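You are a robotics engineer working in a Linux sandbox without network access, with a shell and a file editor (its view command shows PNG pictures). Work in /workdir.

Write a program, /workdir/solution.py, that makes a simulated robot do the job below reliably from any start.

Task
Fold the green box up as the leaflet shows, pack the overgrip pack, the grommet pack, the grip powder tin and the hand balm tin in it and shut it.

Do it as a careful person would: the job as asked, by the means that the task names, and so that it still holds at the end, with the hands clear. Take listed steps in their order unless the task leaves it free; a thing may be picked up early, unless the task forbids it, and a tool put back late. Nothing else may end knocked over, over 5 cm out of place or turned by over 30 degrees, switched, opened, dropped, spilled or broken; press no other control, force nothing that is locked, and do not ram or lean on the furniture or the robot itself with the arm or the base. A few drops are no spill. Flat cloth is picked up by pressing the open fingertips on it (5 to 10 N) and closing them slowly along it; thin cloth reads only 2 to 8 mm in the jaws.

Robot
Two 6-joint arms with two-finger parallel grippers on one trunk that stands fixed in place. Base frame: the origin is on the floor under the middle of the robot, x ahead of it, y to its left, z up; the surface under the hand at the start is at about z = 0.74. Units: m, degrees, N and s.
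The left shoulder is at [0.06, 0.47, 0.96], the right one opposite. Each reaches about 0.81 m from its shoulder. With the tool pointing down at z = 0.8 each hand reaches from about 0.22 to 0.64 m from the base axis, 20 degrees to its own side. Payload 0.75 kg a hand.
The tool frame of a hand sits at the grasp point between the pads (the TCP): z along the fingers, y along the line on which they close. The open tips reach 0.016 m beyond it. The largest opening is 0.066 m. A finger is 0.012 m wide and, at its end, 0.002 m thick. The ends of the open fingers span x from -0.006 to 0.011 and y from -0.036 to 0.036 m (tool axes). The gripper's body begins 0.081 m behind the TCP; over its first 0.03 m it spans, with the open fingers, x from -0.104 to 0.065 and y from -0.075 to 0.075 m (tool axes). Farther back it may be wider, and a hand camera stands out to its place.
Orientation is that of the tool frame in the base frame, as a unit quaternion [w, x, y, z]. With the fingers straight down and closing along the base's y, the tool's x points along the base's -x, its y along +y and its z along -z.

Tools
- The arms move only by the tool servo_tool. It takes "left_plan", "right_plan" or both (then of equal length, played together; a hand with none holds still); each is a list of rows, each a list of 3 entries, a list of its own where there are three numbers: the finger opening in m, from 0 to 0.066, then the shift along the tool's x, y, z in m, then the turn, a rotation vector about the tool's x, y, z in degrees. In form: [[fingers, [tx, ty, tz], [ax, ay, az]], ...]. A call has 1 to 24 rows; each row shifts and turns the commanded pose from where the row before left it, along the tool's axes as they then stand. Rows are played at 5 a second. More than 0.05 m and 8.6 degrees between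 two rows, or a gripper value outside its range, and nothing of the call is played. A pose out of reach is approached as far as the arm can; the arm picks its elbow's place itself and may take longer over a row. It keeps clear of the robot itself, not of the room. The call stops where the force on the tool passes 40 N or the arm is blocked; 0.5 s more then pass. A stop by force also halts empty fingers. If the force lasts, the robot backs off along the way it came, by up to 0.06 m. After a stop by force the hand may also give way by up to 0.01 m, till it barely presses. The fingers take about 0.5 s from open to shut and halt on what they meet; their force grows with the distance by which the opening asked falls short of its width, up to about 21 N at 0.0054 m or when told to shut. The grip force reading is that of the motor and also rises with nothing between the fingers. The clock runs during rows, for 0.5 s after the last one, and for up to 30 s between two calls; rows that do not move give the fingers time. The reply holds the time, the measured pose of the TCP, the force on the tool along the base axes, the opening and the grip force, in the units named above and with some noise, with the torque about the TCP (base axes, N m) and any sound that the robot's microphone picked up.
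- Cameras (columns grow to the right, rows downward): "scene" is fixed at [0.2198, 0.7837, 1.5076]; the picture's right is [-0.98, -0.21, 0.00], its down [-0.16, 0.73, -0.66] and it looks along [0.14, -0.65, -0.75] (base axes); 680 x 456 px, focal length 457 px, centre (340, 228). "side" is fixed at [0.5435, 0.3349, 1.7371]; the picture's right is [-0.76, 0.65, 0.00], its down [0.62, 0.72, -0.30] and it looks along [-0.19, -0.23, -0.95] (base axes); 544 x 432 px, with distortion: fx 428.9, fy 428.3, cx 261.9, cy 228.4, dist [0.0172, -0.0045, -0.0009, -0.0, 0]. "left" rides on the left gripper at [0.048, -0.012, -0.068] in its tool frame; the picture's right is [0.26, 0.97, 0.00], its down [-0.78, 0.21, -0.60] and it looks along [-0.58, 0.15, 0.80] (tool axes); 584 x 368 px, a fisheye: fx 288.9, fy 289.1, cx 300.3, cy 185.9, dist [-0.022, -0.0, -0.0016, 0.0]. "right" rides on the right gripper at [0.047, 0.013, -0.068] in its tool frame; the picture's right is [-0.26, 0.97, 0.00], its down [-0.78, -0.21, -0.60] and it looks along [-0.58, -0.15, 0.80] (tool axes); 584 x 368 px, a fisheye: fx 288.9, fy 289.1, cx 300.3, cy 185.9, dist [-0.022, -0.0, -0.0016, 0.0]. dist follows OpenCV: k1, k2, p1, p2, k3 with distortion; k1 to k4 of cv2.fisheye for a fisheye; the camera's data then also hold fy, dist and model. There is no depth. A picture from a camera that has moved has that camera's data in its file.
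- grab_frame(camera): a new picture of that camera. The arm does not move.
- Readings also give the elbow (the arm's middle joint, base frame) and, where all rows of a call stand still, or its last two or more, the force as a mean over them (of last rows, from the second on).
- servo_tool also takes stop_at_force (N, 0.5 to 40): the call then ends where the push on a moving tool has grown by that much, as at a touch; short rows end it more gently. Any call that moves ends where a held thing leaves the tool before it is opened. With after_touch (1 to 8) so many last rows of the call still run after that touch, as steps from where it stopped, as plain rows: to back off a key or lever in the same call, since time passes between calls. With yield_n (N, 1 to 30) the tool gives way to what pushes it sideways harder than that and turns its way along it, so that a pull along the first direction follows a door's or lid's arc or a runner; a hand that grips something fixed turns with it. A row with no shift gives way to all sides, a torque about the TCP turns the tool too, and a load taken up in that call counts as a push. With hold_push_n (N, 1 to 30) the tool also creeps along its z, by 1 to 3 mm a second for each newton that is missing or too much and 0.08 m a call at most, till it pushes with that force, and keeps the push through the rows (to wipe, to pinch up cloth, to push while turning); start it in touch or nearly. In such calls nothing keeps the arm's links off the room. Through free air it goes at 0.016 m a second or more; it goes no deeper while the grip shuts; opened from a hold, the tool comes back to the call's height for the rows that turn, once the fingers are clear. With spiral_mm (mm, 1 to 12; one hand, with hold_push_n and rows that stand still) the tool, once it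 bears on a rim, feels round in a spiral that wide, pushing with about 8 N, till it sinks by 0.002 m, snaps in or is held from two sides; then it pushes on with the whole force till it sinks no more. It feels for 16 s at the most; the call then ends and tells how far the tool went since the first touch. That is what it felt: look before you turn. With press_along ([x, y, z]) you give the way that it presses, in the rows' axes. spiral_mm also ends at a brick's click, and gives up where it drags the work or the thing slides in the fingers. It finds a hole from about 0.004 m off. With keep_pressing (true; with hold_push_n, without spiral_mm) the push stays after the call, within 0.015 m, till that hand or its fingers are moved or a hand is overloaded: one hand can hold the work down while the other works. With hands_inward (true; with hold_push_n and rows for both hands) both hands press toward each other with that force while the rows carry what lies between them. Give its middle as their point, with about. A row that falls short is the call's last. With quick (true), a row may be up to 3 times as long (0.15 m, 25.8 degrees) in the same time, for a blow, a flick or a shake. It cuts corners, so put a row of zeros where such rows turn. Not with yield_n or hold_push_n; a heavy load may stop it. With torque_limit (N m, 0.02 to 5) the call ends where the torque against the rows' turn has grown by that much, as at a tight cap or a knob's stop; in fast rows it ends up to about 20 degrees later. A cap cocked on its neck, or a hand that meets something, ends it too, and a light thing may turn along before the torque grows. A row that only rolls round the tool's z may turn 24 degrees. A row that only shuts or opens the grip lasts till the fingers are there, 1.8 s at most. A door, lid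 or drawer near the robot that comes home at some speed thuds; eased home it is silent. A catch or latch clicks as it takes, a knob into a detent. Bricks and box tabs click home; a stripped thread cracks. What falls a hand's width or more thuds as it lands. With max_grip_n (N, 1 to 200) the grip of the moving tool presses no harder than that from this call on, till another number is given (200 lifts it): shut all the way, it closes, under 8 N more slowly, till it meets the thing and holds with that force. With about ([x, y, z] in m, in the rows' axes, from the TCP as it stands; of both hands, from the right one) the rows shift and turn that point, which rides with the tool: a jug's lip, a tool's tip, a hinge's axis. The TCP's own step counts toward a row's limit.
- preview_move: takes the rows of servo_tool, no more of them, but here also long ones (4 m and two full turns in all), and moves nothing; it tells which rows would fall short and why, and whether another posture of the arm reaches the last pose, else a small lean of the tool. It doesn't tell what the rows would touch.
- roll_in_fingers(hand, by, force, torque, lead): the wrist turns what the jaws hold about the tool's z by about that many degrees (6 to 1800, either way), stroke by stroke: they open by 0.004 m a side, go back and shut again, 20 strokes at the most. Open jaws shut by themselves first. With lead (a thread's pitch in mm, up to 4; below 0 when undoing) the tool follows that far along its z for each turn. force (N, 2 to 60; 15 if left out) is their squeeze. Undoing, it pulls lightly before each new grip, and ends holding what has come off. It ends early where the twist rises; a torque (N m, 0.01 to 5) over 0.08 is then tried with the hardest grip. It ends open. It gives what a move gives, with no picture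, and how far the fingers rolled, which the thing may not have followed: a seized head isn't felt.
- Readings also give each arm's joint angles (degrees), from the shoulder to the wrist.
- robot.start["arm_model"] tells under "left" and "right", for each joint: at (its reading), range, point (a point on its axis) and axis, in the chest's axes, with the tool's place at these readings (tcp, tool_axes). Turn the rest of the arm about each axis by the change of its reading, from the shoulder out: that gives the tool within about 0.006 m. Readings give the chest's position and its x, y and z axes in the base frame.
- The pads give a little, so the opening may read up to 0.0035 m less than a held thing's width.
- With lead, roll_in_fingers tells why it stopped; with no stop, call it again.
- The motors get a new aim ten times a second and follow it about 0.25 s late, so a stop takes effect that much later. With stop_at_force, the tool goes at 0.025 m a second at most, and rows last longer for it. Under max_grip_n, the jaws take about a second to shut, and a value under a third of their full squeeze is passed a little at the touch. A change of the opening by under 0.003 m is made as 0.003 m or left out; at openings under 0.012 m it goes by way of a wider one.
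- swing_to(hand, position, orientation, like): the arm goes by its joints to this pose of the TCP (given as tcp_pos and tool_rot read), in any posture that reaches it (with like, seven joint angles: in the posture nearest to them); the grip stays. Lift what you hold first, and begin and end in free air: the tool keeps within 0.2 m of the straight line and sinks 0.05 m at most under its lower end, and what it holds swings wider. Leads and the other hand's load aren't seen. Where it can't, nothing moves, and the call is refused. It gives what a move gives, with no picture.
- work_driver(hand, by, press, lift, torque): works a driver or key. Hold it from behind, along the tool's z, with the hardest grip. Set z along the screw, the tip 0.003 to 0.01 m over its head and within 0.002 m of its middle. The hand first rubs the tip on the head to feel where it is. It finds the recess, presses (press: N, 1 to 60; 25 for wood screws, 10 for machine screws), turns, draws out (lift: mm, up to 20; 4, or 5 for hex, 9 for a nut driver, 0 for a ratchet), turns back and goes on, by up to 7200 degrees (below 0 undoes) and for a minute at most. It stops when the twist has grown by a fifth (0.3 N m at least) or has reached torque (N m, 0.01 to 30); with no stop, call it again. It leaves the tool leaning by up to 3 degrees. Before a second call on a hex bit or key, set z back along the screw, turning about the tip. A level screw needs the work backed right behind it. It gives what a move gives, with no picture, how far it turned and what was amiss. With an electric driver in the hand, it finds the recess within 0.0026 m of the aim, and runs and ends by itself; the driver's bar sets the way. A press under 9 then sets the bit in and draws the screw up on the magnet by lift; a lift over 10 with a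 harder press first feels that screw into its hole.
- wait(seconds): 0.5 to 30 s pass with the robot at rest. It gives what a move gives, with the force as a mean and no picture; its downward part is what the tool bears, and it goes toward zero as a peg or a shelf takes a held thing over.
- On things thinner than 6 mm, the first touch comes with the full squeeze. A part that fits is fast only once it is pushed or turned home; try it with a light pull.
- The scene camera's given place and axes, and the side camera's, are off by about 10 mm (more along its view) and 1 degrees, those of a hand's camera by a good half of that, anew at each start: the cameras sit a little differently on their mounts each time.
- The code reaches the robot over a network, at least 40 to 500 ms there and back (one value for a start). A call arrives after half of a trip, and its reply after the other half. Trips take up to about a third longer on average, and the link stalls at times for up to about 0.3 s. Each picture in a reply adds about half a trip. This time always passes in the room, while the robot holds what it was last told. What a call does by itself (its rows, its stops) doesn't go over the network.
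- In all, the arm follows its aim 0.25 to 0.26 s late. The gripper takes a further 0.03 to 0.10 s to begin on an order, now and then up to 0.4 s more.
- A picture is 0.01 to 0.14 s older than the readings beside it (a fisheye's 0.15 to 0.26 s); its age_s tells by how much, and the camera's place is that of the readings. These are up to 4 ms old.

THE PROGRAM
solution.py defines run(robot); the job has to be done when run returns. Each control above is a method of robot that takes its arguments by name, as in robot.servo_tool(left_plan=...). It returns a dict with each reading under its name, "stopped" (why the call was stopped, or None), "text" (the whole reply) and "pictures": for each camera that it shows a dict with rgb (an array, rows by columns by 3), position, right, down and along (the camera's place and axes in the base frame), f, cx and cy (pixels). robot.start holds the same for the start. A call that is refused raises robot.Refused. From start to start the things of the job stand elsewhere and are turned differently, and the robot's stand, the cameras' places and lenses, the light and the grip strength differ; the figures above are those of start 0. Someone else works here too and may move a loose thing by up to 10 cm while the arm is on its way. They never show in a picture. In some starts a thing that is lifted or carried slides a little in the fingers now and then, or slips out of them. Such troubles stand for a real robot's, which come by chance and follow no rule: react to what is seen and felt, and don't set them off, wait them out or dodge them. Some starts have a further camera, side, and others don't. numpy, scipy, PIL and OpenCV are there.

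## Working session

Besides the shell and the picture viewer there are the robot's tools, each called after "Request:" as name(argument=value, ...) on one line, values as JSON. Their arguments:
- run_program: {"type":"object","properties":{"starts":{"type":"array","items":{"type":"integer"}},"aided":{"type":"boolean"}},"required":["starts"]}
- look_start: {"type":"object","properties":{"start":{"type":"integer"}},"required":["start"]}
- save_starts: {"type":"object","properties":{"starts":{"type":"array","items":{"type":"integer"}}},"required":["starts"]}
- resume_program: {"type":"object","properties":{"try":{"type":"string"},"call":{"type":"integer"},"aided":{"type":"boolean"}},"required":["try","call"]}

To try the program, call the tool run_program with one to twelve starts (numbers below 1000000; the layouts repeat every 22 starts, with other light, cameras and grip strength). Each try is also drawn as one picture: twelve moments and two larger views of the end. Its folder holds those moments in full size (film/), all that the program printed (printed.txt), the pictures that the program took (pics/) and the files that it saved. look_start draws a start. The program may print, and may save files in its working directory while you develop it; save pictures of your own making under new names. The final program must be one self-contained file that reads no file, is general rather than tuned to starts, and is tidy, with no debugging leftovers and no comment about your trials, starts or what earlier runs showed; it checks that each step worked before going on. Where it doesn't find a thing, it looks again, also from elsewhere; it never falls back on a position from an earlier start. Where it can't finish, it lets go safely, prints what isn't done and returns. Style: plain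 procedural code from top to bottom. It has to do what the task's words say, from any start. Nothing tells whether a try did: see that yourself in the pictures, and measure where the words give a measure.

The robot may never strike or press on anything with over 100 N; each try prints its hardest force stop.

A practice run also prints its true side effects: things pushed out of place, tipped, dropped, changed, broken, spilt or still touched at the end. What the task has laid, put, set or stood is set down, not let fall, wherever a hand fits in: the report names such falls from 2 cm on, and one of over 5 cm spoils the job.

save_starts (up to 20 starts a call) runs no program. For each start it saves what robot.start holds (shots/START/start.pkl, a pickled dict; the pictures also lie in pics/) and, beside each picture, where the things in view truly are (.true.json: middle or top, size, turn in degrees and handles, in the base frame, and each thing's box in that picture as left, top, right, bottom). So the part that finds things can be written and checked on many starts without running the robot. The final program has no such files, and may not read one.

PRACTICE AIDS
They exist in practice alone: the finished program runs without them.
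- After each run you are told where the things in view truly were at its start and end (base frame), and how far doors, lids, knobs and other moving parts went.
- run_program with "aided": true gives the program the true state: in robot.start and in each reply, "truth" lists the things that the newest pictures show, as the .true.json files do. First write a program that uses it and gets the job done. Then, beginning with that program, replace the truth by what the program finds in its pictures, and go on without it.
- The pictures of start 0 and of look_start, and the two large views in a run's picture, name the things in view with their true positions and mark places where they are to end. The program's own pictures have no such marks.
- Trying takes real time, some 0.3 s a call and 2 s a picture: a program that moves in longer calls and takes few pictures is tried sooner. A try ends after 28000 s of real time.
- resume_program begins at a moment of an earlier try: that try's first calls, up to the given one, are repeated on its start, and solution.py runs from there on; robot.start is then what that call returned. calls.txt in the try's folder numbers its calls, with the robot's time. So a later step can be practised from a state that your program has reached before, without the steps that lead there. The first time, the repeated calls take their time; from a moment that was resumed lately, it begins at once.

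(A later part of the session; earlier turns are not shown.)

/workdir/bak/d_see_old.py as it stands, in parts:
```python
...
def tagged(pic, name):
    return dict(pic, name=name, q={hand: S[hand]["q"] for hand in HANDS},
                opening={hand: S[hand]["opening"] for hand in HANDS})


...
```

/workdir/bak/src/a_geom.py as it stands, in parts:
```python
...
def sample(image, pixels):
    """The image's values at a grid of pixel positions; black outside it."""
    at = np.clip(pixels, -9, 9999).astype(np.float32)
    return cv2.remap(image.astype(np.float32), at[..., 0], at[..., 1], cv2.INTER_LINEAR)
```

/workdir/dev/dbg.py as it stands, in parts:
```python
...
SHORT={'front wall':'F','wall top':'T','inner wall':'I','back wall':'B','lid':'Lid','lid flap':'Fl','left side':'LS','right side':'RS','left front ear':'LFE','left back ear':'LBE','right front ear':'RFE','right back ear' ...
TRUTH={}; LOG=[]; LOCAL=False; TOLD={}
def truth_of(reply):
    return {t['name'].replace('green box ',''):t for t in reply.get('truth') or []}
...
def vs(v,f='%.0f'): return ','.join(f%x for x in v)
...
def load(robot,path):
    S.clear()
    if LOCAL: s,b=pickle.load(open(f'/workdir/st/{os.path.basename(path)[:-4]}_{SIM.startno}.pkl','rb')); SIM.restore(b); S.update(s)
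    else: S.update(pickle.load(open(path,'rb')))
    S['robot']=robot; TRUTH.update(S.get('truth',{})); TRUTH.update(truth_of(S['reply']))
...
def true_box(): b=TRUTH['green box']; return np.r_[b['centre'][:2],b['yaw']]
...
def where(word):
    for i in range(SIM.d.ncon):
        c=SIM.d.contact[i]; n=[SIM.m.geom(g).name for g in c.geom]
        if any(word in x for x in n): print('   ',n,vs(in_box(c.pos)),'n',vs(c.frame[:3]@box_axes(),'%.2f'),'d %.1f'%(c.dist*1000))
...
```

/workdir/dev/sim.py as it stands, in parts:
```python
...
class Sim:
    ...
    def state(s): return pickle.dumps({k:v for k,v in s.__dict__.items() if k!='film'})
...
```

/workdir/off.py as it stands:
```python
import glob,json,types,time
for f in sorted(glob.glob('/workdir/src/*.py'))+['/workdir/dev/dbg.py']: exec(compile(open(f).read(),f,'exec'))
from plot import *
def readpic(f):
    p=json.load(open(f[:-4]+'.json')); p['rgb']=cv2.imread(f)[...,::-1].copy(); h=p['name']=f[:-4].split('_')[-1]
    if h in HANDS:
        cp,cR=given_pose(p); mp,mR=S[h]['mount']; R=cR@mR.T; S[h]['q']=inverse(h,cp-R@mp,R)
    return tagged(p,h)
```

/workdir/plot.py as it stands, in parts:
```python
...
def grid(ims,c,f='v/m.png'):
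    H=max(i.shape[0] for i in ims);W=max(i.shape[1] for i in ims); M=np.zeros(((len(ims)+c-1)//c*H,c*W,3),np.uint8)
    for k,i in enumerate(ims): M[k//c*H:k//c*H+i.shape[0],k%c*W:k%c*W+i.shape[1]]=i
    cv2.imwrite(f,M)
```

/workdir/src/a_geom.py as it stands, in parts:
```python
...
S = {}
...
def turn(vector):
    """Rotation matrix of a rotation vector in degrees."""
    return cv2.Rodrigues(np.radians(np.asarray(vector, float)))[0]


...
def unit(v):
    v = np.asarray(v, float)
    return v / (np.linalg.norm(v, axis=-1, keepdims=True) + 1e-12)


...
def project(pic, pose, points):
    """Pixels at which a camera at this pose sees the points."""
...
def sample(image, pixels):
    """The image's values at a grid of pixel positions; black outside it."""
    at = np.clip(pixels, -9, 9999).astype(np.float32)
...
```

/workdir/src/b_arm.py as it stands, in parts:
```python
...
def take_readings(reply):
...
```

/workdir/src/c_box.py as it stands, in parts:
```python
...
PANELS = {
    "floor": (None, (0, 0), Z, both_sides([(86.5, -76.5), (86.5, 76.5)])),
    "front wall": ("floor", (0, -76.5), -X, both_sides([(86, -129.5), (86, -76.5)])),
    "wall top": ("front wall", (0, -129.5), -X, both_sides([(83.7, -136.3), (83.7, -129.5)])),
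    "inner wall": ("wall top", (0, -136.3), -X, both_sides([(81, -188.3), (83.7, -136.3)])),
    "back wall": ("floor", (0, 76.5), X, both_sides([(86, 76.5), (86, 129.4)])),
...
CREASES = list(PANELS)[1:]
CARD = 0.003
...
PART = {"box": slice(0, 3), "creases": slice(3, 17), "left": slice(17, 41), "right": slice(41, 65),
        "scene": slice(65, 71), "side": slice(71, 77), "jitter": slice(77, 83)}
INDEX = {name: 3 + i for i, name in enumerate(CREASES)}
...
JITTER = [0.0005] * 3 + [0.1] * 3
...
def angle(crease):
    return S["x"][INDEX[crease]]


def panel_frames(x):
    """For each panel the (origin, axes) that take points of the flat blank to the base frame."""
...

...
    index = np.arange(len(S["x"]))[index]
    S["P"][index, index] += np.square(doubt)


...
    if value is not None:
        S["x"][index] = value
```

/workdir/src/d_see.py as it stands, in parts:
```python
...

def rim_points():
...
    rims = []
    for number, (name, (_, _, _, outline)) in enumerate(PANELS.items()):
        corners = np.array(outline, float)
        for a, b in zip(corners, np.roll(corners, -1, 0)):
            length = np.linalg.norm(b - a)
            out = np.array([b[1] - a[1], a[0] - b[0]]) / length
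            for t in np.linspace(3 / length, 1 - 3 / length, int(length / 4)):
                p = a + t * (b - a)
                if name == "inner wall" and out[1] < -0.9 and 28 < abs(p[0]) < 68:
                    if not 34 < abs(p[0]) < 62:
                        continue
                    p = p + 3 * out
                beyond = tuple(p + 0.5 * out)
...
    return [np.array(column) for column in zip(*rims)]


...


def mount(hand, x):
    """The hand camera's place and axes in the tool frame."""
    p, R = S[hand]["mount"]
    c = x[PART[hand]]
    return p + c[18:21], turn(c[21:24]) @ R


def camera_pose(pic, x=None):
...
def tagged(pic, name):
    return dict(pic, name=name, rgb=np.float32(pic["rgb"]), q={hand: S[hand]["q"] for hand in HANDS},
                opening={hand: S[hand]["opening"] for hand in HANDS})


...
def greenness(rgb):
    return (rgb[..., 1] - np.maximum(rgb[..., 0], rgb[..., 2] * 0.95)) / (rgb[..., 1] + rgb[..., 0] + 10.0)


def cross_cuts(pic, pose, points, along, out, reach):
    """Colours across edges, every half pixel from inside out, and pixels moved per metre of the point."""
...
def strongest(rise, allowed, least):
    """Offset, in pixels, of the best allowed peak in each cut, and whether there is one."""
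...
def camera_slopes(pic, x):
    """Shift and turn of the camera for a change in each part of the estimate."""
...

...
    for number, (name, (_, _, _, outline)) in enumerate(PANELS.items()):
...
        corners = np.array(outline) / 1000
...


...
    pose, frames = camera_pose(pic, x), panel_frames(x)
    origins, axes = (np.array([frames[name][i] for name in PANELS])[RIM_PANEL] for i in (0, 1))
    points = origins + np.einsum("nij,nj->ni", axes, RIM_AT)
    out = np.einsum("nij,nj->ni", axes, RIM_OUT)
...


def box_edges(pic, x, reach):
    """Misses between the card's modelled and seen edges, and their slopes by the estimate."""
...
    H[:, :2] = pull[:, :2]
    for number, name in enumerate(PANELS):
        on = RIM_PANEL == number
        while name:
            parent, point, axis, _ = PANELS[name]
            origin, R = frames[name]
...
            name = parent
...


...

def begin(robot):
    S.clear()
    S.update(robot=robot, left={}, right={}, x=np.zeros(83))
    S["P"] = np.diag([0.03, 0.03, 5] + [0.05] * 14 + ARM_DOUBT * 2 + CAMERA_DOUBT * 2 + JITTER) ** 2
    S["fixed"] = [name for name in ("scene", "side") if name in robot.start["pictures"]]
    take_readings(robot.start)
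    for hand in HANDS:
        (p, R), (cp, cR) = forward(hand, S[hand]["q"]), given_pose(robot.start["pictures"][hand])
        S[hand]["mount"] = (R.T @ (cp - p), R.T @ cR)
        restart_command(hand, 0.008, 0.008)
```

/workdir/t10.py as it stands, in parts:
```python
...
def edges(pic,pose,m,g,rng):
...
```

View /workdir/v/m.png

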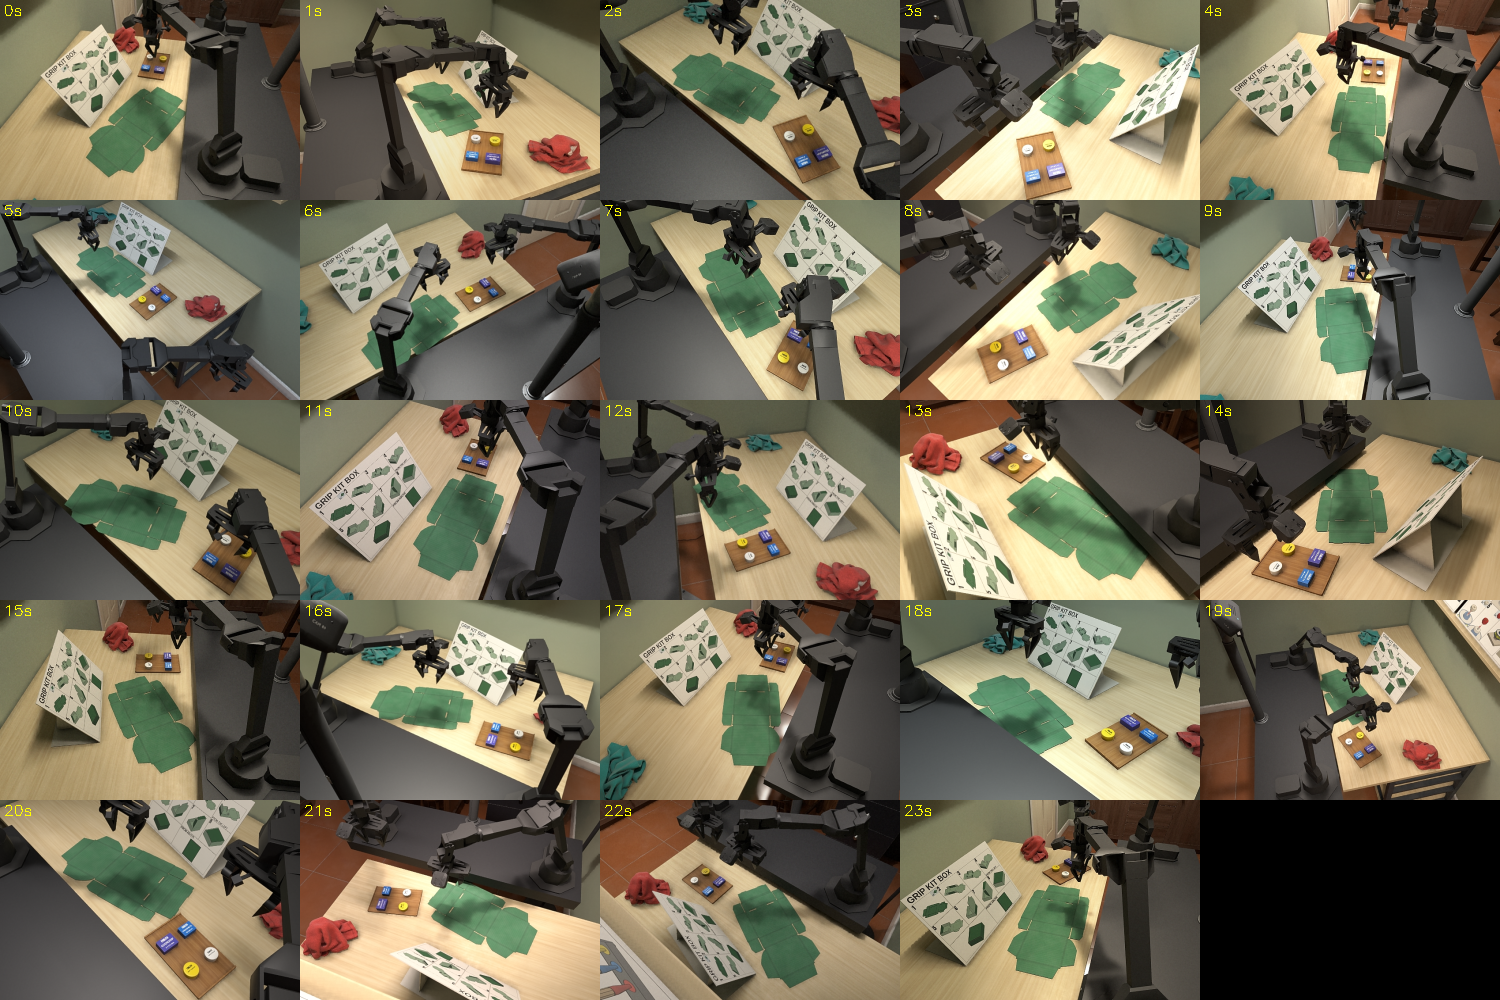

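```bash
cd /workdir && cp src/d_see.py bak/d_see_old.py && python - <<'EOF'
p='src/d_see.py'; s=open(p).read()
a=s.index('def rim_points'); b=s.index('def mount(')
s=s[:a]+'''def rim_points():
    """Points along the panels' edges: panel's number, place in the flat blank, outward way, whether cut."""
    rims = []
    for number, (name, (_, _, _, outline)) in enumerate(PANELS.items()):
        corners = np.array(outline, float)
        for a, b in zip(corners, np.roll(corners, -1, 0)):
            length = np.linalg.norm(b - a)
            out = np.array([b[1] - a[1], a[0] - b[0]]) / length
            for t in np.linspace(3 / length, 1 - 3 / length, int(length / 4)):
                p = a + t * (b - a)
                if name == "inner wall" and out[1] < -0.9 and 28 < abs(p[0]) < 68:
                    if not 34 < abs(p[0]) < 62:
                        continue
                    p = p + 3 * out
                beyond = tuple(p + 0.5 * out)
                cut = all(cv2.pointPolygonTest(np.float32(o), beyond, False) < 0 for _, _, _, o in PANELS.values())
                rims.append((number, np.r_[p, 0] / 1000, np.r_[out, 0], cut))
    return [np.array(column) for column in zip(*rims)]


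RIM_PANEL, RIM_AT, RIM_OUT, RIM_CUT = rim_points()


'''+s[b:]
s=s.replace('''    return dict(pic, name=name, q=''','''    return dict(pic, name=name, rgb=np.float32(pic["rgb"]), q=''')
a=s.index('def box_edges'); b=s.index('def begin(')
s=s[:a]+'''def first_hit(frames, eye, points):
    """How far along the way from the eye to each rim point, as a part of it, another panel is met."""
    nearest = np.full(len(points), np.inf)
    for number, (name, (_, _, _, outline)) in enumerate(PANELS.items()):
        origin, axes = frames[name]
        start, way = (eye - origin) @ axes, (points - eye) @ axes
        t = -start[2] / (way[:, 2] + 1e-12)
        corners = np.array(outline) / 1000
        outward = (np.roll(corners, -1, 0) - corners)[:, ::-1] * [1, -1]
        inside = ((start[:2] + t[:, None] * way[:, :2]) @ outward.T < (corners * outward).sum(1)).all(1)
        nearest = np.where(inside & (t > 0) & (RIM_PANEL != number), np.minimum(nearest, t), nearest)
    return nearest


def find_rims(pic, x, reach):
    """Where the green ends at the card's modelled edges: which should show, which do, and how far off."""
    pose, frames = camera_pose(pic, x), panel_frames(x)
    origins, axes = (np.array([frames[name][i] for name in PANELS])[RIM_PANEL] for i in (0, 1))
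    points = origins + np.einsum("nij,nj->ni", axes, RIM_AT)
    out = np.einsum("nij,nj->ni", axes, RIM_OUT)
    sight, distance = unit(pose[0] - points), np.linalg.norm(pose[0] - points, axis=1)
    facing, edge_on = (axes[:, :, 2] * sight).sum(1), (out * sight).sum(1)
    face = axes[:, :, 2] * np.sign(facing)[:, None]
    across = unit(out * abs(facing)[:, None] - face * edge_on[:, None])
    points = points + face * CARD / 2
    pixel = distance / pic["f"]
    behind = first_hit(frames, pose[0], points + across * (CARD + 1.5 * pixel)[:, None])
    shown = np.where(np.isinf(behind), abs(facing) > 0.15, RIM_CUT & (behind > 1) & (CARD * edge_on > 3 * pixel))
    shown &= first_hit(frames, pose[0], points) > 1
    colours, pull = cross_cuts(pic, pose, points, np.cross(out, face), across, reach)
    green, red = greenness(colours), colours[..., 0]
    allowed = (np.roll(green, 7, 1) > 0.07) & (np.roll(green, -5, 1) < 0.03) & (np.roll(red, -5, 1) > 75)
    miss, found = strongest(gaussian_filter1d(red - colours[..., 1], 1.5, axis=1, order=1), allowed, 0.8)
    shown &= ((green > 0.07) | (red > 75))[:, 2 * reach + 4:2 * reach + 17].all(1) | found
    return shown, shown & found, miss, points, pull


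def box_edges(pic, x, reach):
    """Misses between the card's modelled and seen edges, and their slopes by the estimate."""
    shown, found, miss, points, pull = find_rims(pic, x, reach)
    frames = panel_frames(x)
    H = -np.c_[pull, np.radians(np.cross(points - camera_pose(pic, x)[0], pull))] @ pic["slopes"]
    H[:, :2] = pull[:, :2]
    for number, name in enumerate(PANELS):
        on = RIM_PANEL == number
        while name:
            parent, point, axis, _ = PANELS[name]
            origin, R = frames[name]
            motion = np.cross(R @ axis, points[on] - origin - R @ np.r_[point, 0] / 1000)
            H[on, INDEX.get(name, 2)] = np.radians((motion * pull[on]).sum(1))
            name = parent
    known = ~H[:, np.diag(S["P"]) > 400].any(1)
    pic["agreement"] = (found & known & (abs(miss) < 2)).sum(), (shown & known).sum()
    return miss[found & known], H[found & known]


def fit(pics, edges, reaches):
    """Correct the estimate so that modelled edges fall on seen ones."""
    forget(PART["jitter"], JITTER, 0)
    for pic in pics:
        pic["slopes"] = camera_slopes(pic, S["x"])
    root = np.linalg.cholesky(S["P"])
    u = np.zeros(len(root))
    for reach in reaches:
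        miss, H = map(np.concatenate, zip(*[edges(pic, S["x"] + root @ u, reach) for pic in pics]))
        H = H @ root
        wanted = miss + H @ u
        for width in (reach, reach / 2, reach / 4, reach / 5, reach / 5):
            weight = 1 / (1 + ((wanted - H @ u) / width) ** 2) / max(1, reach / 5) ** 2
            knowledge = np.eye(len(u)) + H.T @ (H * weight[:, None])
            u = np.linalg.solve(knowledge, H.T @ (weight * wanted))
    S["x"] = S["x"] + root @ u
    S["P"] = root @ np.linalg.solve(knowledge, root.T)


def agreement(pics):
    """The share of the card's edges that the last fit found where they should be."""
    found, shown = np.sum([pic["agreement"] for pic in pics], 0)
    return found / (shown + 15)


def search_box(pics, spread, turns):
    """Put the box, in its present shape, where it covers the most green and the least bare table."""
    frames = panel_frames(np.r_[0, 0, 0, S["x"][3:]])
    spots = np.array([frames[name][0] + frames[name][1] @ np.r_[0.7 * np.array(corner) + 0.3 * np.mean(outline, 0), 0] / 1000
                      for name, (_, _, _, outline) in PANELS.items() for corner in outline])
    steps = np.arange(-spread, spread, 0.008)
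    places = np.stack(np.meshgrid(S["x"][0] + steps, S["x"][1] + steps, [0]), -1).reshape(-1, 1, 3)
    headings = S["x"][2] + np.arange(-turns, turns + 1, 3)
    scores = np.zeros((len(headings), len(places)))
    for pic in pics:
        green = greenness(pic["rgb"])
        votes = np.float32(green > 0.07) - ((green < 0.03) & (pic["rgb"][..., 0] > 100))
        for score, heading in zip(scores, headings):
            score += sample(votes, project(pic, camera_pose(pic), places + spots @ turn(Z * heading).T)).sum(1)
    i, j = np.unravel_index(scores.argmax(), scores.shape)
    forget(PART["box"], [0.02, 0.02, 5], [*places[j, 0, :2], headings[i]])


def search_crease(crease, pics):
    """Set a crease to the angle at which the most edges show as they should."""
    def score(value):
        x = S["x"].copy()
        x[INDEX[crease]] = value
        rims = [find_rims(pic, x, 6) for pic in pics]
        return sum((found / (1 + (miss / 3) ** 2) - 0.35 * shown).sum() for shown, found, miss, _, _ in rims)

    forget(INDEX[crease], 4, max(np.arange(-15, 121, 2.5), key=score))


def locate(pics, creases):
    """Fit the box to fixed cameras' pictures and, last, a hand's; the creases named may be at any angle."""
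    loosen(PART["creases"], np.minimum(3, 0.05 * abs(S["x"][PART["creases"]])))
    for crease in creases:
        forget(INDEX[crease], 30)
    for views, reaches in ((pics[:-1], (16, 10, 6, 3)), (pics, (12, 6, 4))):
        forget(PART["box"], [0.01, 0.01, 3])
        fit(views, box_edges, reaches)
    for crease in creases:
        search_crease(crease, pics)
    for views, reaches in ((pics, (12, 6, 3)), (pics[-1:], (5, 3))):
        loosen(PART["box"], [0.001, 0.001, 0.1])
        fit(views, box_edges, reaches)


'''+s[b:]
open(p,'w').write(s)
p='src/a_geom.py'; s=open(p).read(); s=s.replace('image.astype(np.float32), at','image, at'); open(p,'w').write(s)
p='src/c_box.py'; s=open(p).read()
a=s.index('def loosen')
s=s[:a]+'''def loosen(index, doubt):
    """Admit that parts of the estimate may have changed a little."""
    index = np.arange(len(S["x"]))[index]
    S["P"][index, index] += np.square(doubt)


def forget(index, doubt, value=None):
    """Begin anew with parts of the estimate."""
    S["P"][index], S["P"][:, index] = 0, 0
    loosen(index, doubt)
    if value is not None:
        S["x"][index] = value


'''
open(p,'w').write(s)
EOF
cat > replay.py <<'EOF'
"""replay.py state.pkl run [run...] : re-run the vision on the looks of logged runs"""
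import os; os.environ['OMP_NUM_THREADS']=os.environ['OPENBLAS_NUM_THREADS']='1'
exec(open('/workdir/off.py').read())
def overlay(pic,sc=1):
    shown,found,miss,pts,_=find_rims(pic,S['x'],3); im=cv2.resize(np.uint8(pic['rgb'][...,::-1]),None,fx=sc,fy=sc)
    for uv,f in zip(project(pic,camera_pose(pic),pts[shown]),found[shown]): cv2.circle(im,tuple(np.int32(np.clip((uv+.5)*sc,-9,9999))),1,(255,255,0) if f else (0,0,255),-1)
    return im
def looks(run):
    L=pickle.load(open(f'runs/{run}/log.pkl','rb')); files=sorted(glob.glob(f'runs/{run}/pics/*.png'),key=lambda f:int(os.path.basename(f).split('_')[0])); files=[f for f in files if '/000_' not in f]
    G=[r for r in L if r['tool']=='grab_frame']
    if [r['camera'] for r in G]!=[f[:-4].split('_')[-1] for f in files]: print('MISMATCH',len(G),len(files)); files=files[-len(G):]
    group=[]; k=0
    for r in L+[dict(tool='end')]:
        if r['tool']=='grab_frame':
            take_readings(r); TRUTH.update(truth_of(r)); p=json.load(open(files[k][:-4]+'.json')); p['rgb']=cv2.imread(files[k])[...,::-1]; group.append(tagged(p,r['camera'])); k+=1; last=r
        elif r['tool']!='wait':
            if group: yield last['call'],group
            group=[]; TRUTH.update(truth_of(r))
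if __name__=='__main__':
    S.update(pickle.load(open(sys.argv[1],'rb'))); TRUTH.update(S['truth']); ims=[]; show=eval(os.environ.get('SHOW','()'))
    for run in sys.argv[2:]:
        for call,pics in looks(run):
            if call<=S['calls'] or len(pics)<2: continue
            if os.environ.get('ONE'): pics=[p for p in pics if p['name']!='side']
            ch=[n for n in CREASES if abs(TRUTH[n]['now']-angle(n))>7 and n!='wall top']; t=time.time()
            d0=true_box()+S['bias']-S['x'][:3]
            if np.linalg.norm(d0[:2])>.04 or abs(d0[2])>12: search_box(pics[:-1],.16,42); print('  search',vs((true_box()+S['bias']-S['x'][:3])*[1e3,1e3,1]))
            locate(pics,ch)
            print(call,'moved',vs(d0*[1e3,1e3,1]),'err',vs((S['x'][:3]-true_box()-S['bias'])*[1e3,1e3,1],'%.1f'),' '.join('%d/%d'%p['agreement'] for p in pics),' '.join(f"{SHORT[n]}={angle(n):.0f}({TRUTH[n]['now']:.0f})" for n in CREASES if n in ch or abs(angle(n)-TRUTH[n]['now'])>2.5),f'{time.time()-t:.1f}s')
            if call in show: ims+=[overlay(p) for p in pics]
    if ims: grid(ims,3)
EOF
for s in 0 1 6; do python replay.py runs/036_start$s/cal.pkl 036_start$s; done
```

```text
Traceback (most recent call last):
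  File "/workdir/replay.py", line 22, in <module>
    for call,pics in looks(run):
                     ~~~~~^^^^^
  File "/workdir/replay.py", line 15, in looks
    take_readings(r); TRUTH.update(truth_of(r)); p=json.load(open(files[k][:-4]+'.json')); p['rgb']=cv2.imread(files[k])[...,::-1]; group.append(tagged(p,r['camera'])); k+=1; last=r
    ~~~~~~~~~~~~~^^^
  File "/workdir/src/b_arm.py", line 89, in take_readings
    q = np.delete(reply[hand + "_joint angles"], 2) * np.array([side, 1, 1, side, 1, side])
                  ~~~~~^^^^^^^^^^^^^^^^^^^^^^^^
KeyError: 'left_joint angles'
Traceback (most recent call last):
  File "/workdir/replay.py", line 22, in <module>
    for call,pics in looks(run):
                     ~~~~~^^^^^
  File "/workdir/replay.py", line 15, in looks
    take_readings(r); TRUTH.update(truth_of(r)); p=json.load(open(files[k][:-4]+'.json')); p['rgb']=cv2.imread(files[k])[...,::-1]; group.append(tagged(p,r['camera'])); k+=1; last=r
    ~~~~~~~~~~~~~^^^
  File "/workdir/src/b_arm.py", line 89, in take_readings
    q = np.delete(reply[hand + "_joint angles"], 2) * np.array([side, 1, 1, side, 1, side])
                  ~~~~~^^^^^^^^^^^^^^^^^^^^^^^^
KeyError: 'left_joint angles'
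Traceback (most recent call last):
  File "/workdir/replay.py", line 22, in <module>
    for call,pics in looks(run):
                     ~~~~~^^^^^
  File "/workdir/replay.py", line 15, in looks
    take_readings(r); TRUTH.update(truth_of(r)); p=json.load(open(files[k][:-4]+'.json')); p['rgb']=cv2.imread(files[k])[...,::-1]; group.append(tagged(p,r['camera'])); k+=1; last=r
    ~~~~~~~~~~~~~^^^
  File "/workdir/src/b_arm.py", line 89, in take_readings
    q = np.delete(reply[hand + "_joint angles"], 2) * np.array([side, 1, 1, side, 1, side])
                  ~~~~~^^^^^^^^^^^^^^^^^^^^^^^^
KeyError: 'left_joint angles'
```

```bash
cd /workdir && ls && ls src dev && wc -l src/* dev/* && cat mk
```

```text
bak
dev
flt
last
layouts.pkl
lsim.py
mk
mont.py
off.py
out
pics
plot.py
poses1.pkl
replay.py
runs
shots
solution.py
src
st
start0
summ.py
t1.py
t10.py
t11.py
t12.py
t13.py
t14.py
t15.py
t16.py
t17.py
t18.py
t19.py
t2.py
t20.py
t21.py
t3.py
t4.py
t5.py
t6.py
t7.py
t8.py
t9.py
v
dev:
base.py
cam.py
dbg.py
e2.py
e3.py
outline.py
r0.py
r1.py
r2.py
r3.py
sim.py
t.py
x1.py
x2.py
x3.py
x_prim.py
y0.py
y1.py
y2.py
y3.py
y4.py
y5.py
y6.py
y7.py
y8.py
z1.py
z1l.py

src:
a_geom.py
b_arm.py
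c_box.py
d_see.py
e_util.py
f_fold.py
g_lock.py
h_pack.py
i_shut.py
   86 src/a_geom.py
  209 src/b_arm.py
   91 src/c_box.py
  250 src/d_see.py
   66 src/e_util.py
  180 src/f_fold.py
   63 src/g_lock.py
   65 src/h_pack.py
   75 src/i_shut.py
   40 dev/base.py
   34 dev/cam.py
   62 dev/dbg.py
   46 dev/e2.py
   39 dev/e3.py
   24 dev/outline.py
    3 dev/r0.py
    5 dev/r1.py
    3 dev/r2.py
   23 dev/r3.py
  147 dev/sim.py
    4 dev/t.py
   16 dev/x1.py
   14 dev/x2.py
   23 dev/x3.py
   21 dev/x_prim.py
    9 dev/y0.py
   21 dev/y1.py
    2 dev/y2.py
    5 dev/y3.py
   13 dev/y4.py
    4 dev/y5.py
    2 dev/y6.py
    2 dev/y7.py
    2 dev/y8.py
   28 dev/z1.py
    5 dev/z1l.py
 1682 total
#!/bin/bash
cat src/*.py dev/dbg.py $@ > solution.py; echo "run=quiet(run)" >> solution.py
```

```bash
cd /workdir && cat src/a_geom.py src/b_arm.py
```

```text
import re
from contextlib import suppress

import cv2
import numpy as np
from scipy.ndimage import gaussian_filter1d

X, Y, Z = np.eye(3)
TABLE = 0.74
HANDS = ("left", "right")
OPEN = 0.066
DOWN = np.diag([-1.0, 1.0, -1.0])

# What the program knows at the moment: readings, commands and estimates.
S = {}


# ---------------------------------------------------------------- geometry

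def turn(vector):
    """Rotation matrix of a rotation vector in degrees."""
    return cv2.Rodrigues(np.radians(np.asarray(vector, float)))[0]


def turn_of(R):
    """Rotation vector, in degrees, of a rotation matrix."""
    skew = np.array([R[2, 1] - R[1, 2], R[0, 2] - R[2, 0], R[1, 0] - R[0, 1]]) / 2
    if np.trace(R) > 2.999999:
        return np.degrees(skew)
    return np.degrees(cv2.Rodrigues(R)[0].ravel())


def unit(v):
    v = np.asarray(v, float)
    return v / (np.linalg.norm(v, axis=-1, keepdims=True) + 1e-12)


def sin(angle):
    return np.sin(np.radians(angle))


def cos(angle):
    return np.cos(np.radians(angle))


def atan(y, x):
    return np.degrees(np.arctan2(y, x))


def wrap(angle, period=360.0):
    return (angle + period / 2) % period - period / 2


def given_pose(pic):
    """The camera's place and axes as the picture states them."""
    u, _, vt = np.linalg.svd(np.array([pic["right"], pic["down"], pic["along"]], float).T)
    return np.array(pic["position"], float), u @ vt


def project(pic, pose, points):
    """Pixels at which a camera at this pose sees the points."""
    x, y, z = np.moveaxis((np.asarray(points) - pose[0]) @ pose[1], -1, 0)
    k = pic.get("dist")
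    if pic.get("model") == "fisheye":
        r = np.hypot(x, y) + 1e-12
        t = np.arctan2(r, z)
        t2 = np.minimum(t, 1.5) ** 2
        scale = t * (1 + t2 * (k[0] + t2 * (k[1] + t2 * (k[2] + t2 * k[3])))) / r
        u, v = x * scale, y * scale
    else:
        u, v = x / np.maximum(z, 1e-4), y / np.maximum(z, 1e-4)
        if k is not None:
            r2 = np.minimum(u * u + v * v, 2.0)
            scale = 1 + r2 * (k[0] + r2 * (k[1] + r2 * k[4]))
            du = 2 * k[2] * u * v + k[3] * (r2 + 2 * u * u)
            dv = 2 * k[3] * u * v + k[2] * (r2 + 2 * v * v)
            u, v = u * scale + du * (r2 < 2), v * scale + dv * (r2 < 2)
    return np.stack([pic["cx"] + pic["f"] * u, pic["cy"] + pic.get("fy", pic["f"]) * v], -1)


def sample(image, pixels):
    """The image's values at a grid of pixel positions; black outside it."""
    at = np.clip(pixels, -9, 9999).astype(np.float32)
    return cv2.remap(image, at[..., 0], at[..., 1], cv2.INTER_LINEAR)


# ---------------------------------------------------------------- the arms

SHOULDER = {"left": np.array([0.06, 0.47, 0.96]), "right": np.array([0.06, -0.47, 0.96])}
UPPER, FORE, WRIST, CRANK = 0.3058, 0.300, 0.1997, 11.22
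TIP = np.array([0.004, 0.0, 0.0153])          # middle of the shut fingers' end, tool axes
STICK = np.array([0.17, 0.28, 0.42, 0.1, 0.155, 0.165])    # degrees a joint trails by friction
RUB = np.array([0.0, 0.092, 0.0, 0.0, 0.0, 0.0])           # and more, per N m of weight
SAG = np.array([0.0, 0.16, 0.089, 0.67, 0.36, 0.0])        # degrees per N m of weight
GIVE = np.array([0.37, 0.24, 0.19, 0.5, 0.43, 1.5])         # degrees per N m of push


class Setback(RuntimeError):
    """A step went wrong in a way that another attempt may mend."""


def joint_frames(q):
    """Elbow and wrist (from the shoulder), the joints' axes, and the tool's axes."""
    waist = turn(Z * q[0])
    fore = waist @ turn(Y * (q[1] + q[2]))
    roll = fore @ turn(Z * q[3])
    R = roll @ turn(Y * q[4]) @ turn(Z * q[5])
    elbow = waist @ [sin(q[1] + CRANK), 0, cos(q[1] + CRANK)] * UPPER
    axes = np.array([Z, waist[:, 1], waist[:, 1], fore[:, 2], roll[:, 1], R[:, 2]])
    return elbow, elbow + fore[:, 2] * FORE, axes, R


def forward(hand, q):
    _, wrist, _, R = joint_frames(q)
    return SHOULDER[hand] + wrist + R[:, 2] * WRIST, R


def inverse(hand, p, R):
    """Joint angles for a tool pose; beyond reach the elbow's angle runs out of its range."""
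    wrist = p - WRIST * R[:, 2] - SHOULDER[hand]
    span = np.linalg.norm(wrist)
    d = min(span, UPPER + FORE - 1e-4)
    heading, slope = atan(wrist[1], wrist[0]), atan(np.hypot(*wrist[:2]), wrist[2])
    a = np.degrees(np.arccos((UPPER ** 2 + d * d - FORE ** 2) / (2 * UPPER * d)))
    b = np.degrees(np.arccos((FORE ** 2 + d * d - UPPER ** 2) / (2 * FORE * d)))
    W = (turn(Z * heading) @ turn(Y * (slope + b))).T @ R
    return np.array([heading, slope - a - CRANK, a + b + CRANK - 1000 * (span - d),
                     atan(W[1, 2], W[0, 2]), atan(np.hypot(*W[:2, 2]), W[2, 2]), atan(W[2, 1], -W[2, 0])])


def jacobian(q):
    """Tool shift (m) and turn (degrees) for one degree of each joint."""
    elbow, wrist, axes, R = joint_frames(q)
    levers = wrist + R[:, 2] * WRIST - np.array([0 * Z, 0 * Z, elbow, wrist, wrist, wrist])
    return np.vstack([np.radians(np.cross(axes, levers).T), axes.T])


def weight_on(q):
    """Rough torque of the arm's own weight on each joint."""
    elbow, wrist, axes, R = joint_frames(q)
    hand = 0.85 * R @ [-0.01, 0, 0.085]
    fore = hand + 1.27 * (wrist - elbow)
    whole = fore + 2.13 * elbow
    return (np.cross([whole, whole, fore, hand, hand, hand], -9.81 * Z) * axes).sum(1)


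def true_pose(hand, q, x=None):
    """Where the tool really is at these joint readings, by the calibration."""
    c = (S["x"] if x is None else x)[PART[hand]]
    p, R = forward(hand, q + c[:6] + c[6:12] * weight_on(q))
    stand = turn(c[15:18])
    return SHOULDER[hand] + stand @ (p - SHOULDER[hand]) + c[12:15], stand @ R


def joints_for(hand, p, R):
    """The joint readings at which the tool really is at this pose."""
    c = S["x"][PART[hand]]
    stand = turn(c[15:18])
    q = inverse(hand, SHOULDER[hand] + stand.T @ (p - c[12:15] - SHOULDER[hand]), stand.T @ R)
    return q - c[:6] - c[6:12] * weight_on(q)


def room(hand, aim):
    """Degrees by which an aim stays inside the comfortable range of the joints."""
    tip, axes, _, push = aim
    q = joints_for(hand, tip - axes @ TIP, axes)
    q = q + GIVE * np.degrees(jacobian(q)[:3].T @ push)
    return min(68 - q[1], q[2] - 23, 170 - q[2], q[4] - 8, 121 - q[4], 110 - abs(q[3]), 168 - abs(q[5]))


def take_readings(reply):
    S["reply"] = reply
    S["clicks"] = S.get("clicks", 0) + "".join(re.findall(r"heard:.*", reply["text"])).count("click")
    for hand, side in zip(HANDS, (-1, 1)):
        q = np.delete(reply[hand + "_joint angles"], 2) * np.array([side, 1, 1, side, 1, side])
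        J = jacobian(q)[:3] * 400
        miss = (reply[hand + "_tcp_pos"] - forward(hand, q)[0]) * 400
        S[hand]["q"] = q + np.linalg.solve(J.T @ J + np.eye(6), J.T @ miss)
        S[hand]["opening"] = reply[hand + "_opening"]


def tip_pose(hand):
    """Measured place of the fingers' end, and the tool's axes."""
    p, R = true_pose(hand, S[hand]["q"])
    return p + R @ TIP, R


def restart_command(hand, rise, doubt):
    """Take the measured pose, raised a little, as the commanded one."""
    arm = S[hand]
    p, R = forward(hand, arm["q"])
    arm["command"] = (p + rise * Z, R)
    arm["doubt"] = np.diag([doubt] * 3 + [100 * doubt] * 3) ** 2
    arm["aim"] = (*tip_pose(hand), arm["aim"][2] if "aim" in arm else OPEN, np.zeros(3))
    arm["aim_q"] = arm["q"]
    arm["lead"] = np.zeros(6)


def trim_command(hand):
    """Learn from a free move where the commanded pose really stands."""
    arm = S[hand]
    J = jacobian(arm["q"])
    noise = J @ np.diag([0.05, 0.08, 0.08, 0.1, 0.1, 0.1]) ** 2 @ J.T + np.diag([7e-4] * 3 + [0.2] * 3) ** 2
    doubt = arm["doubt"] + np.diag([2e-4] * 3 + [0.02] * 3) ** 2
    (p, R), (p0, R0) = forward(hand, arm["q"]), forward(hand, arm["aim_q"])
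    miss = np.r_[p - p0, turn_of(R @ R0.T)]
    noise *= max(1.0, miss @ np.linalg.solve(doubt + noise, miss) / 12)
    gain = doubt @ np.linalg.inv(doubt + noise)
    shift = gain @ miss
    arm["doubt"] = doubt - gain @ doubt
    arm["command"] = (arm["command"][0] + shift[:3], turn(shift[3:]) @ arm["command"][1])


def swing(hand, tip, axes):
    """Swing an arm through free air to a pose, after which its command is known exactly."""
    p = np.asarray(tip) - axes @ TIP
    spin = turn_of(axes)
    half = np.linalg.norm(spin) / 2
    take_readings(S["robot"].swing_to(hand=hand, position=p.tolist(), orientation=[cos(half), *unit(spin) * sin(half)]))
    restart_command(hand, 0.0, 0.0005)
    S[hand]["command"] = (p, turn(spin))


def between(a, b, t):
    """The aim (tip, axes, opening, push) a part t of the way from a to b."""
    return (a[0] + t * (b[0] - a[0]), a[1] @ turn(t * turn_of(a[1].T @ b[1])),
            a[2] + t * (b[2] - a[2]), a[3] + t * (b[3] - a[3]))


def row_for(hand, aim):
    """The servo row that takes the hand to an aim, ahead of friction, sag and the wanted push."""
    arm = S[hand]
    tip, axes, opening, push = aim
    q = joints_for(hand, tip - axes @ TIP, axes)
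    torque = np.degrees(jacobian(q)[:3].T @ push)
    growth = np.degrees(jacobian(q)[:3].T @ (push - arm["aim"][3]))
    arm["lead"] = np.clip(arm["lead"] + (q - arm["aim_q"] + 0.2 * GIVE * growth) / 0.08, -1, 1)
    weight = weight_on(q) + [0, 1.2, 0, 0, 0, 0]
    friction = STICK + RUB * np.maximum(0, weight - 0.8 * torque)
    p, R = forward(hand, q + friction * arm["lead"] - SAG * weight + GIVE * torque)
    p0, R0 = arm["command"]
    shift, spin = R0.T @ (p - p0), turn_of(R0.T @ R)
    shift /= max(1.0, np.linalg.norm(shift) / 0.049)
    spin /= max(1.0, np.linalg.norm(spin) / 8.5)
    arm["doubt"] = arm["doubt"] + np.linalg.norm(shift) * np.diag([0.004] * 3 + [0.3] * 3) ** 2
    arm.update(command=(p0 + R0 @ shift, R0 @ turn(spin)), aim=aim, aim_q=q)
    return [float(np.clip(opening, 0, OPEN)), shift.tolist(), spin.tolist()]


def play(tracks, free=True, **options):
    """Take the hands through their aims, one a row."""
    for hand, track in tracks.items():
        if min(room(hand, aim) for aim in track) < -3:
            tell_reach(hand, track)
            raise Setback(f"the {hand} hand does not reach")
    first, count = 0, max(map(len, tracks.values()))
    while first < count:
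        rows = range(first, min(count, first + 24))
        plans = {hand + "_plan": [row_for(hand, track[min(i, len(track) - 1)]) for i in rows]
                 for hand, track in tracks.items()}
        take_readings(S["robot"].servo_tool(**plans, **options))
        stopped = S["reply"]["stopped"] or "out of reach" * ("out of reach" in S["reply"]["text"])
        first += 24
        if stopped:
            parted = re.search(r"row (\d+).*held thing", stopped)
            for hand in tracks:
                restart_command(hand, 0.006 if parted else 0.0, 0.006)
            tell('STOP')
            if not parted:
                raise Setback(stopped)
            first = rows[0] + int(parted[1])
    if free:
        for hand in tracks:
            trim_command(hand)


def track_through(hand, aims, step):
    """Rows' aims along straight lines through the given ones; what an aim leaves out stays."""
    last, track = S[hand]["aim"], []
    for aim in aims:
        aim = tuple(old if new is None else np.asarray(new, float)
                    for old, new in zip(last, (*aim, None, None, None)))
        count = int(max(np.linalg.norm(aim[0] - last[0]) / step,
                        np.linalg.norm(turn_of(last[1].T @ aim[1])) / 7)) + 1
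        track += [between(last, aim, (i + 1) / count) for i in range(count)]
        last = aim
    return track


def move(hand, *aims, step=0.025, free=True, **options):
    """Move one hand through aims: (tip, axes, opening, push)."""
    track = track_through(hand, aims, step)
    play({hand: track + track[-1:]}, free, **options)
```

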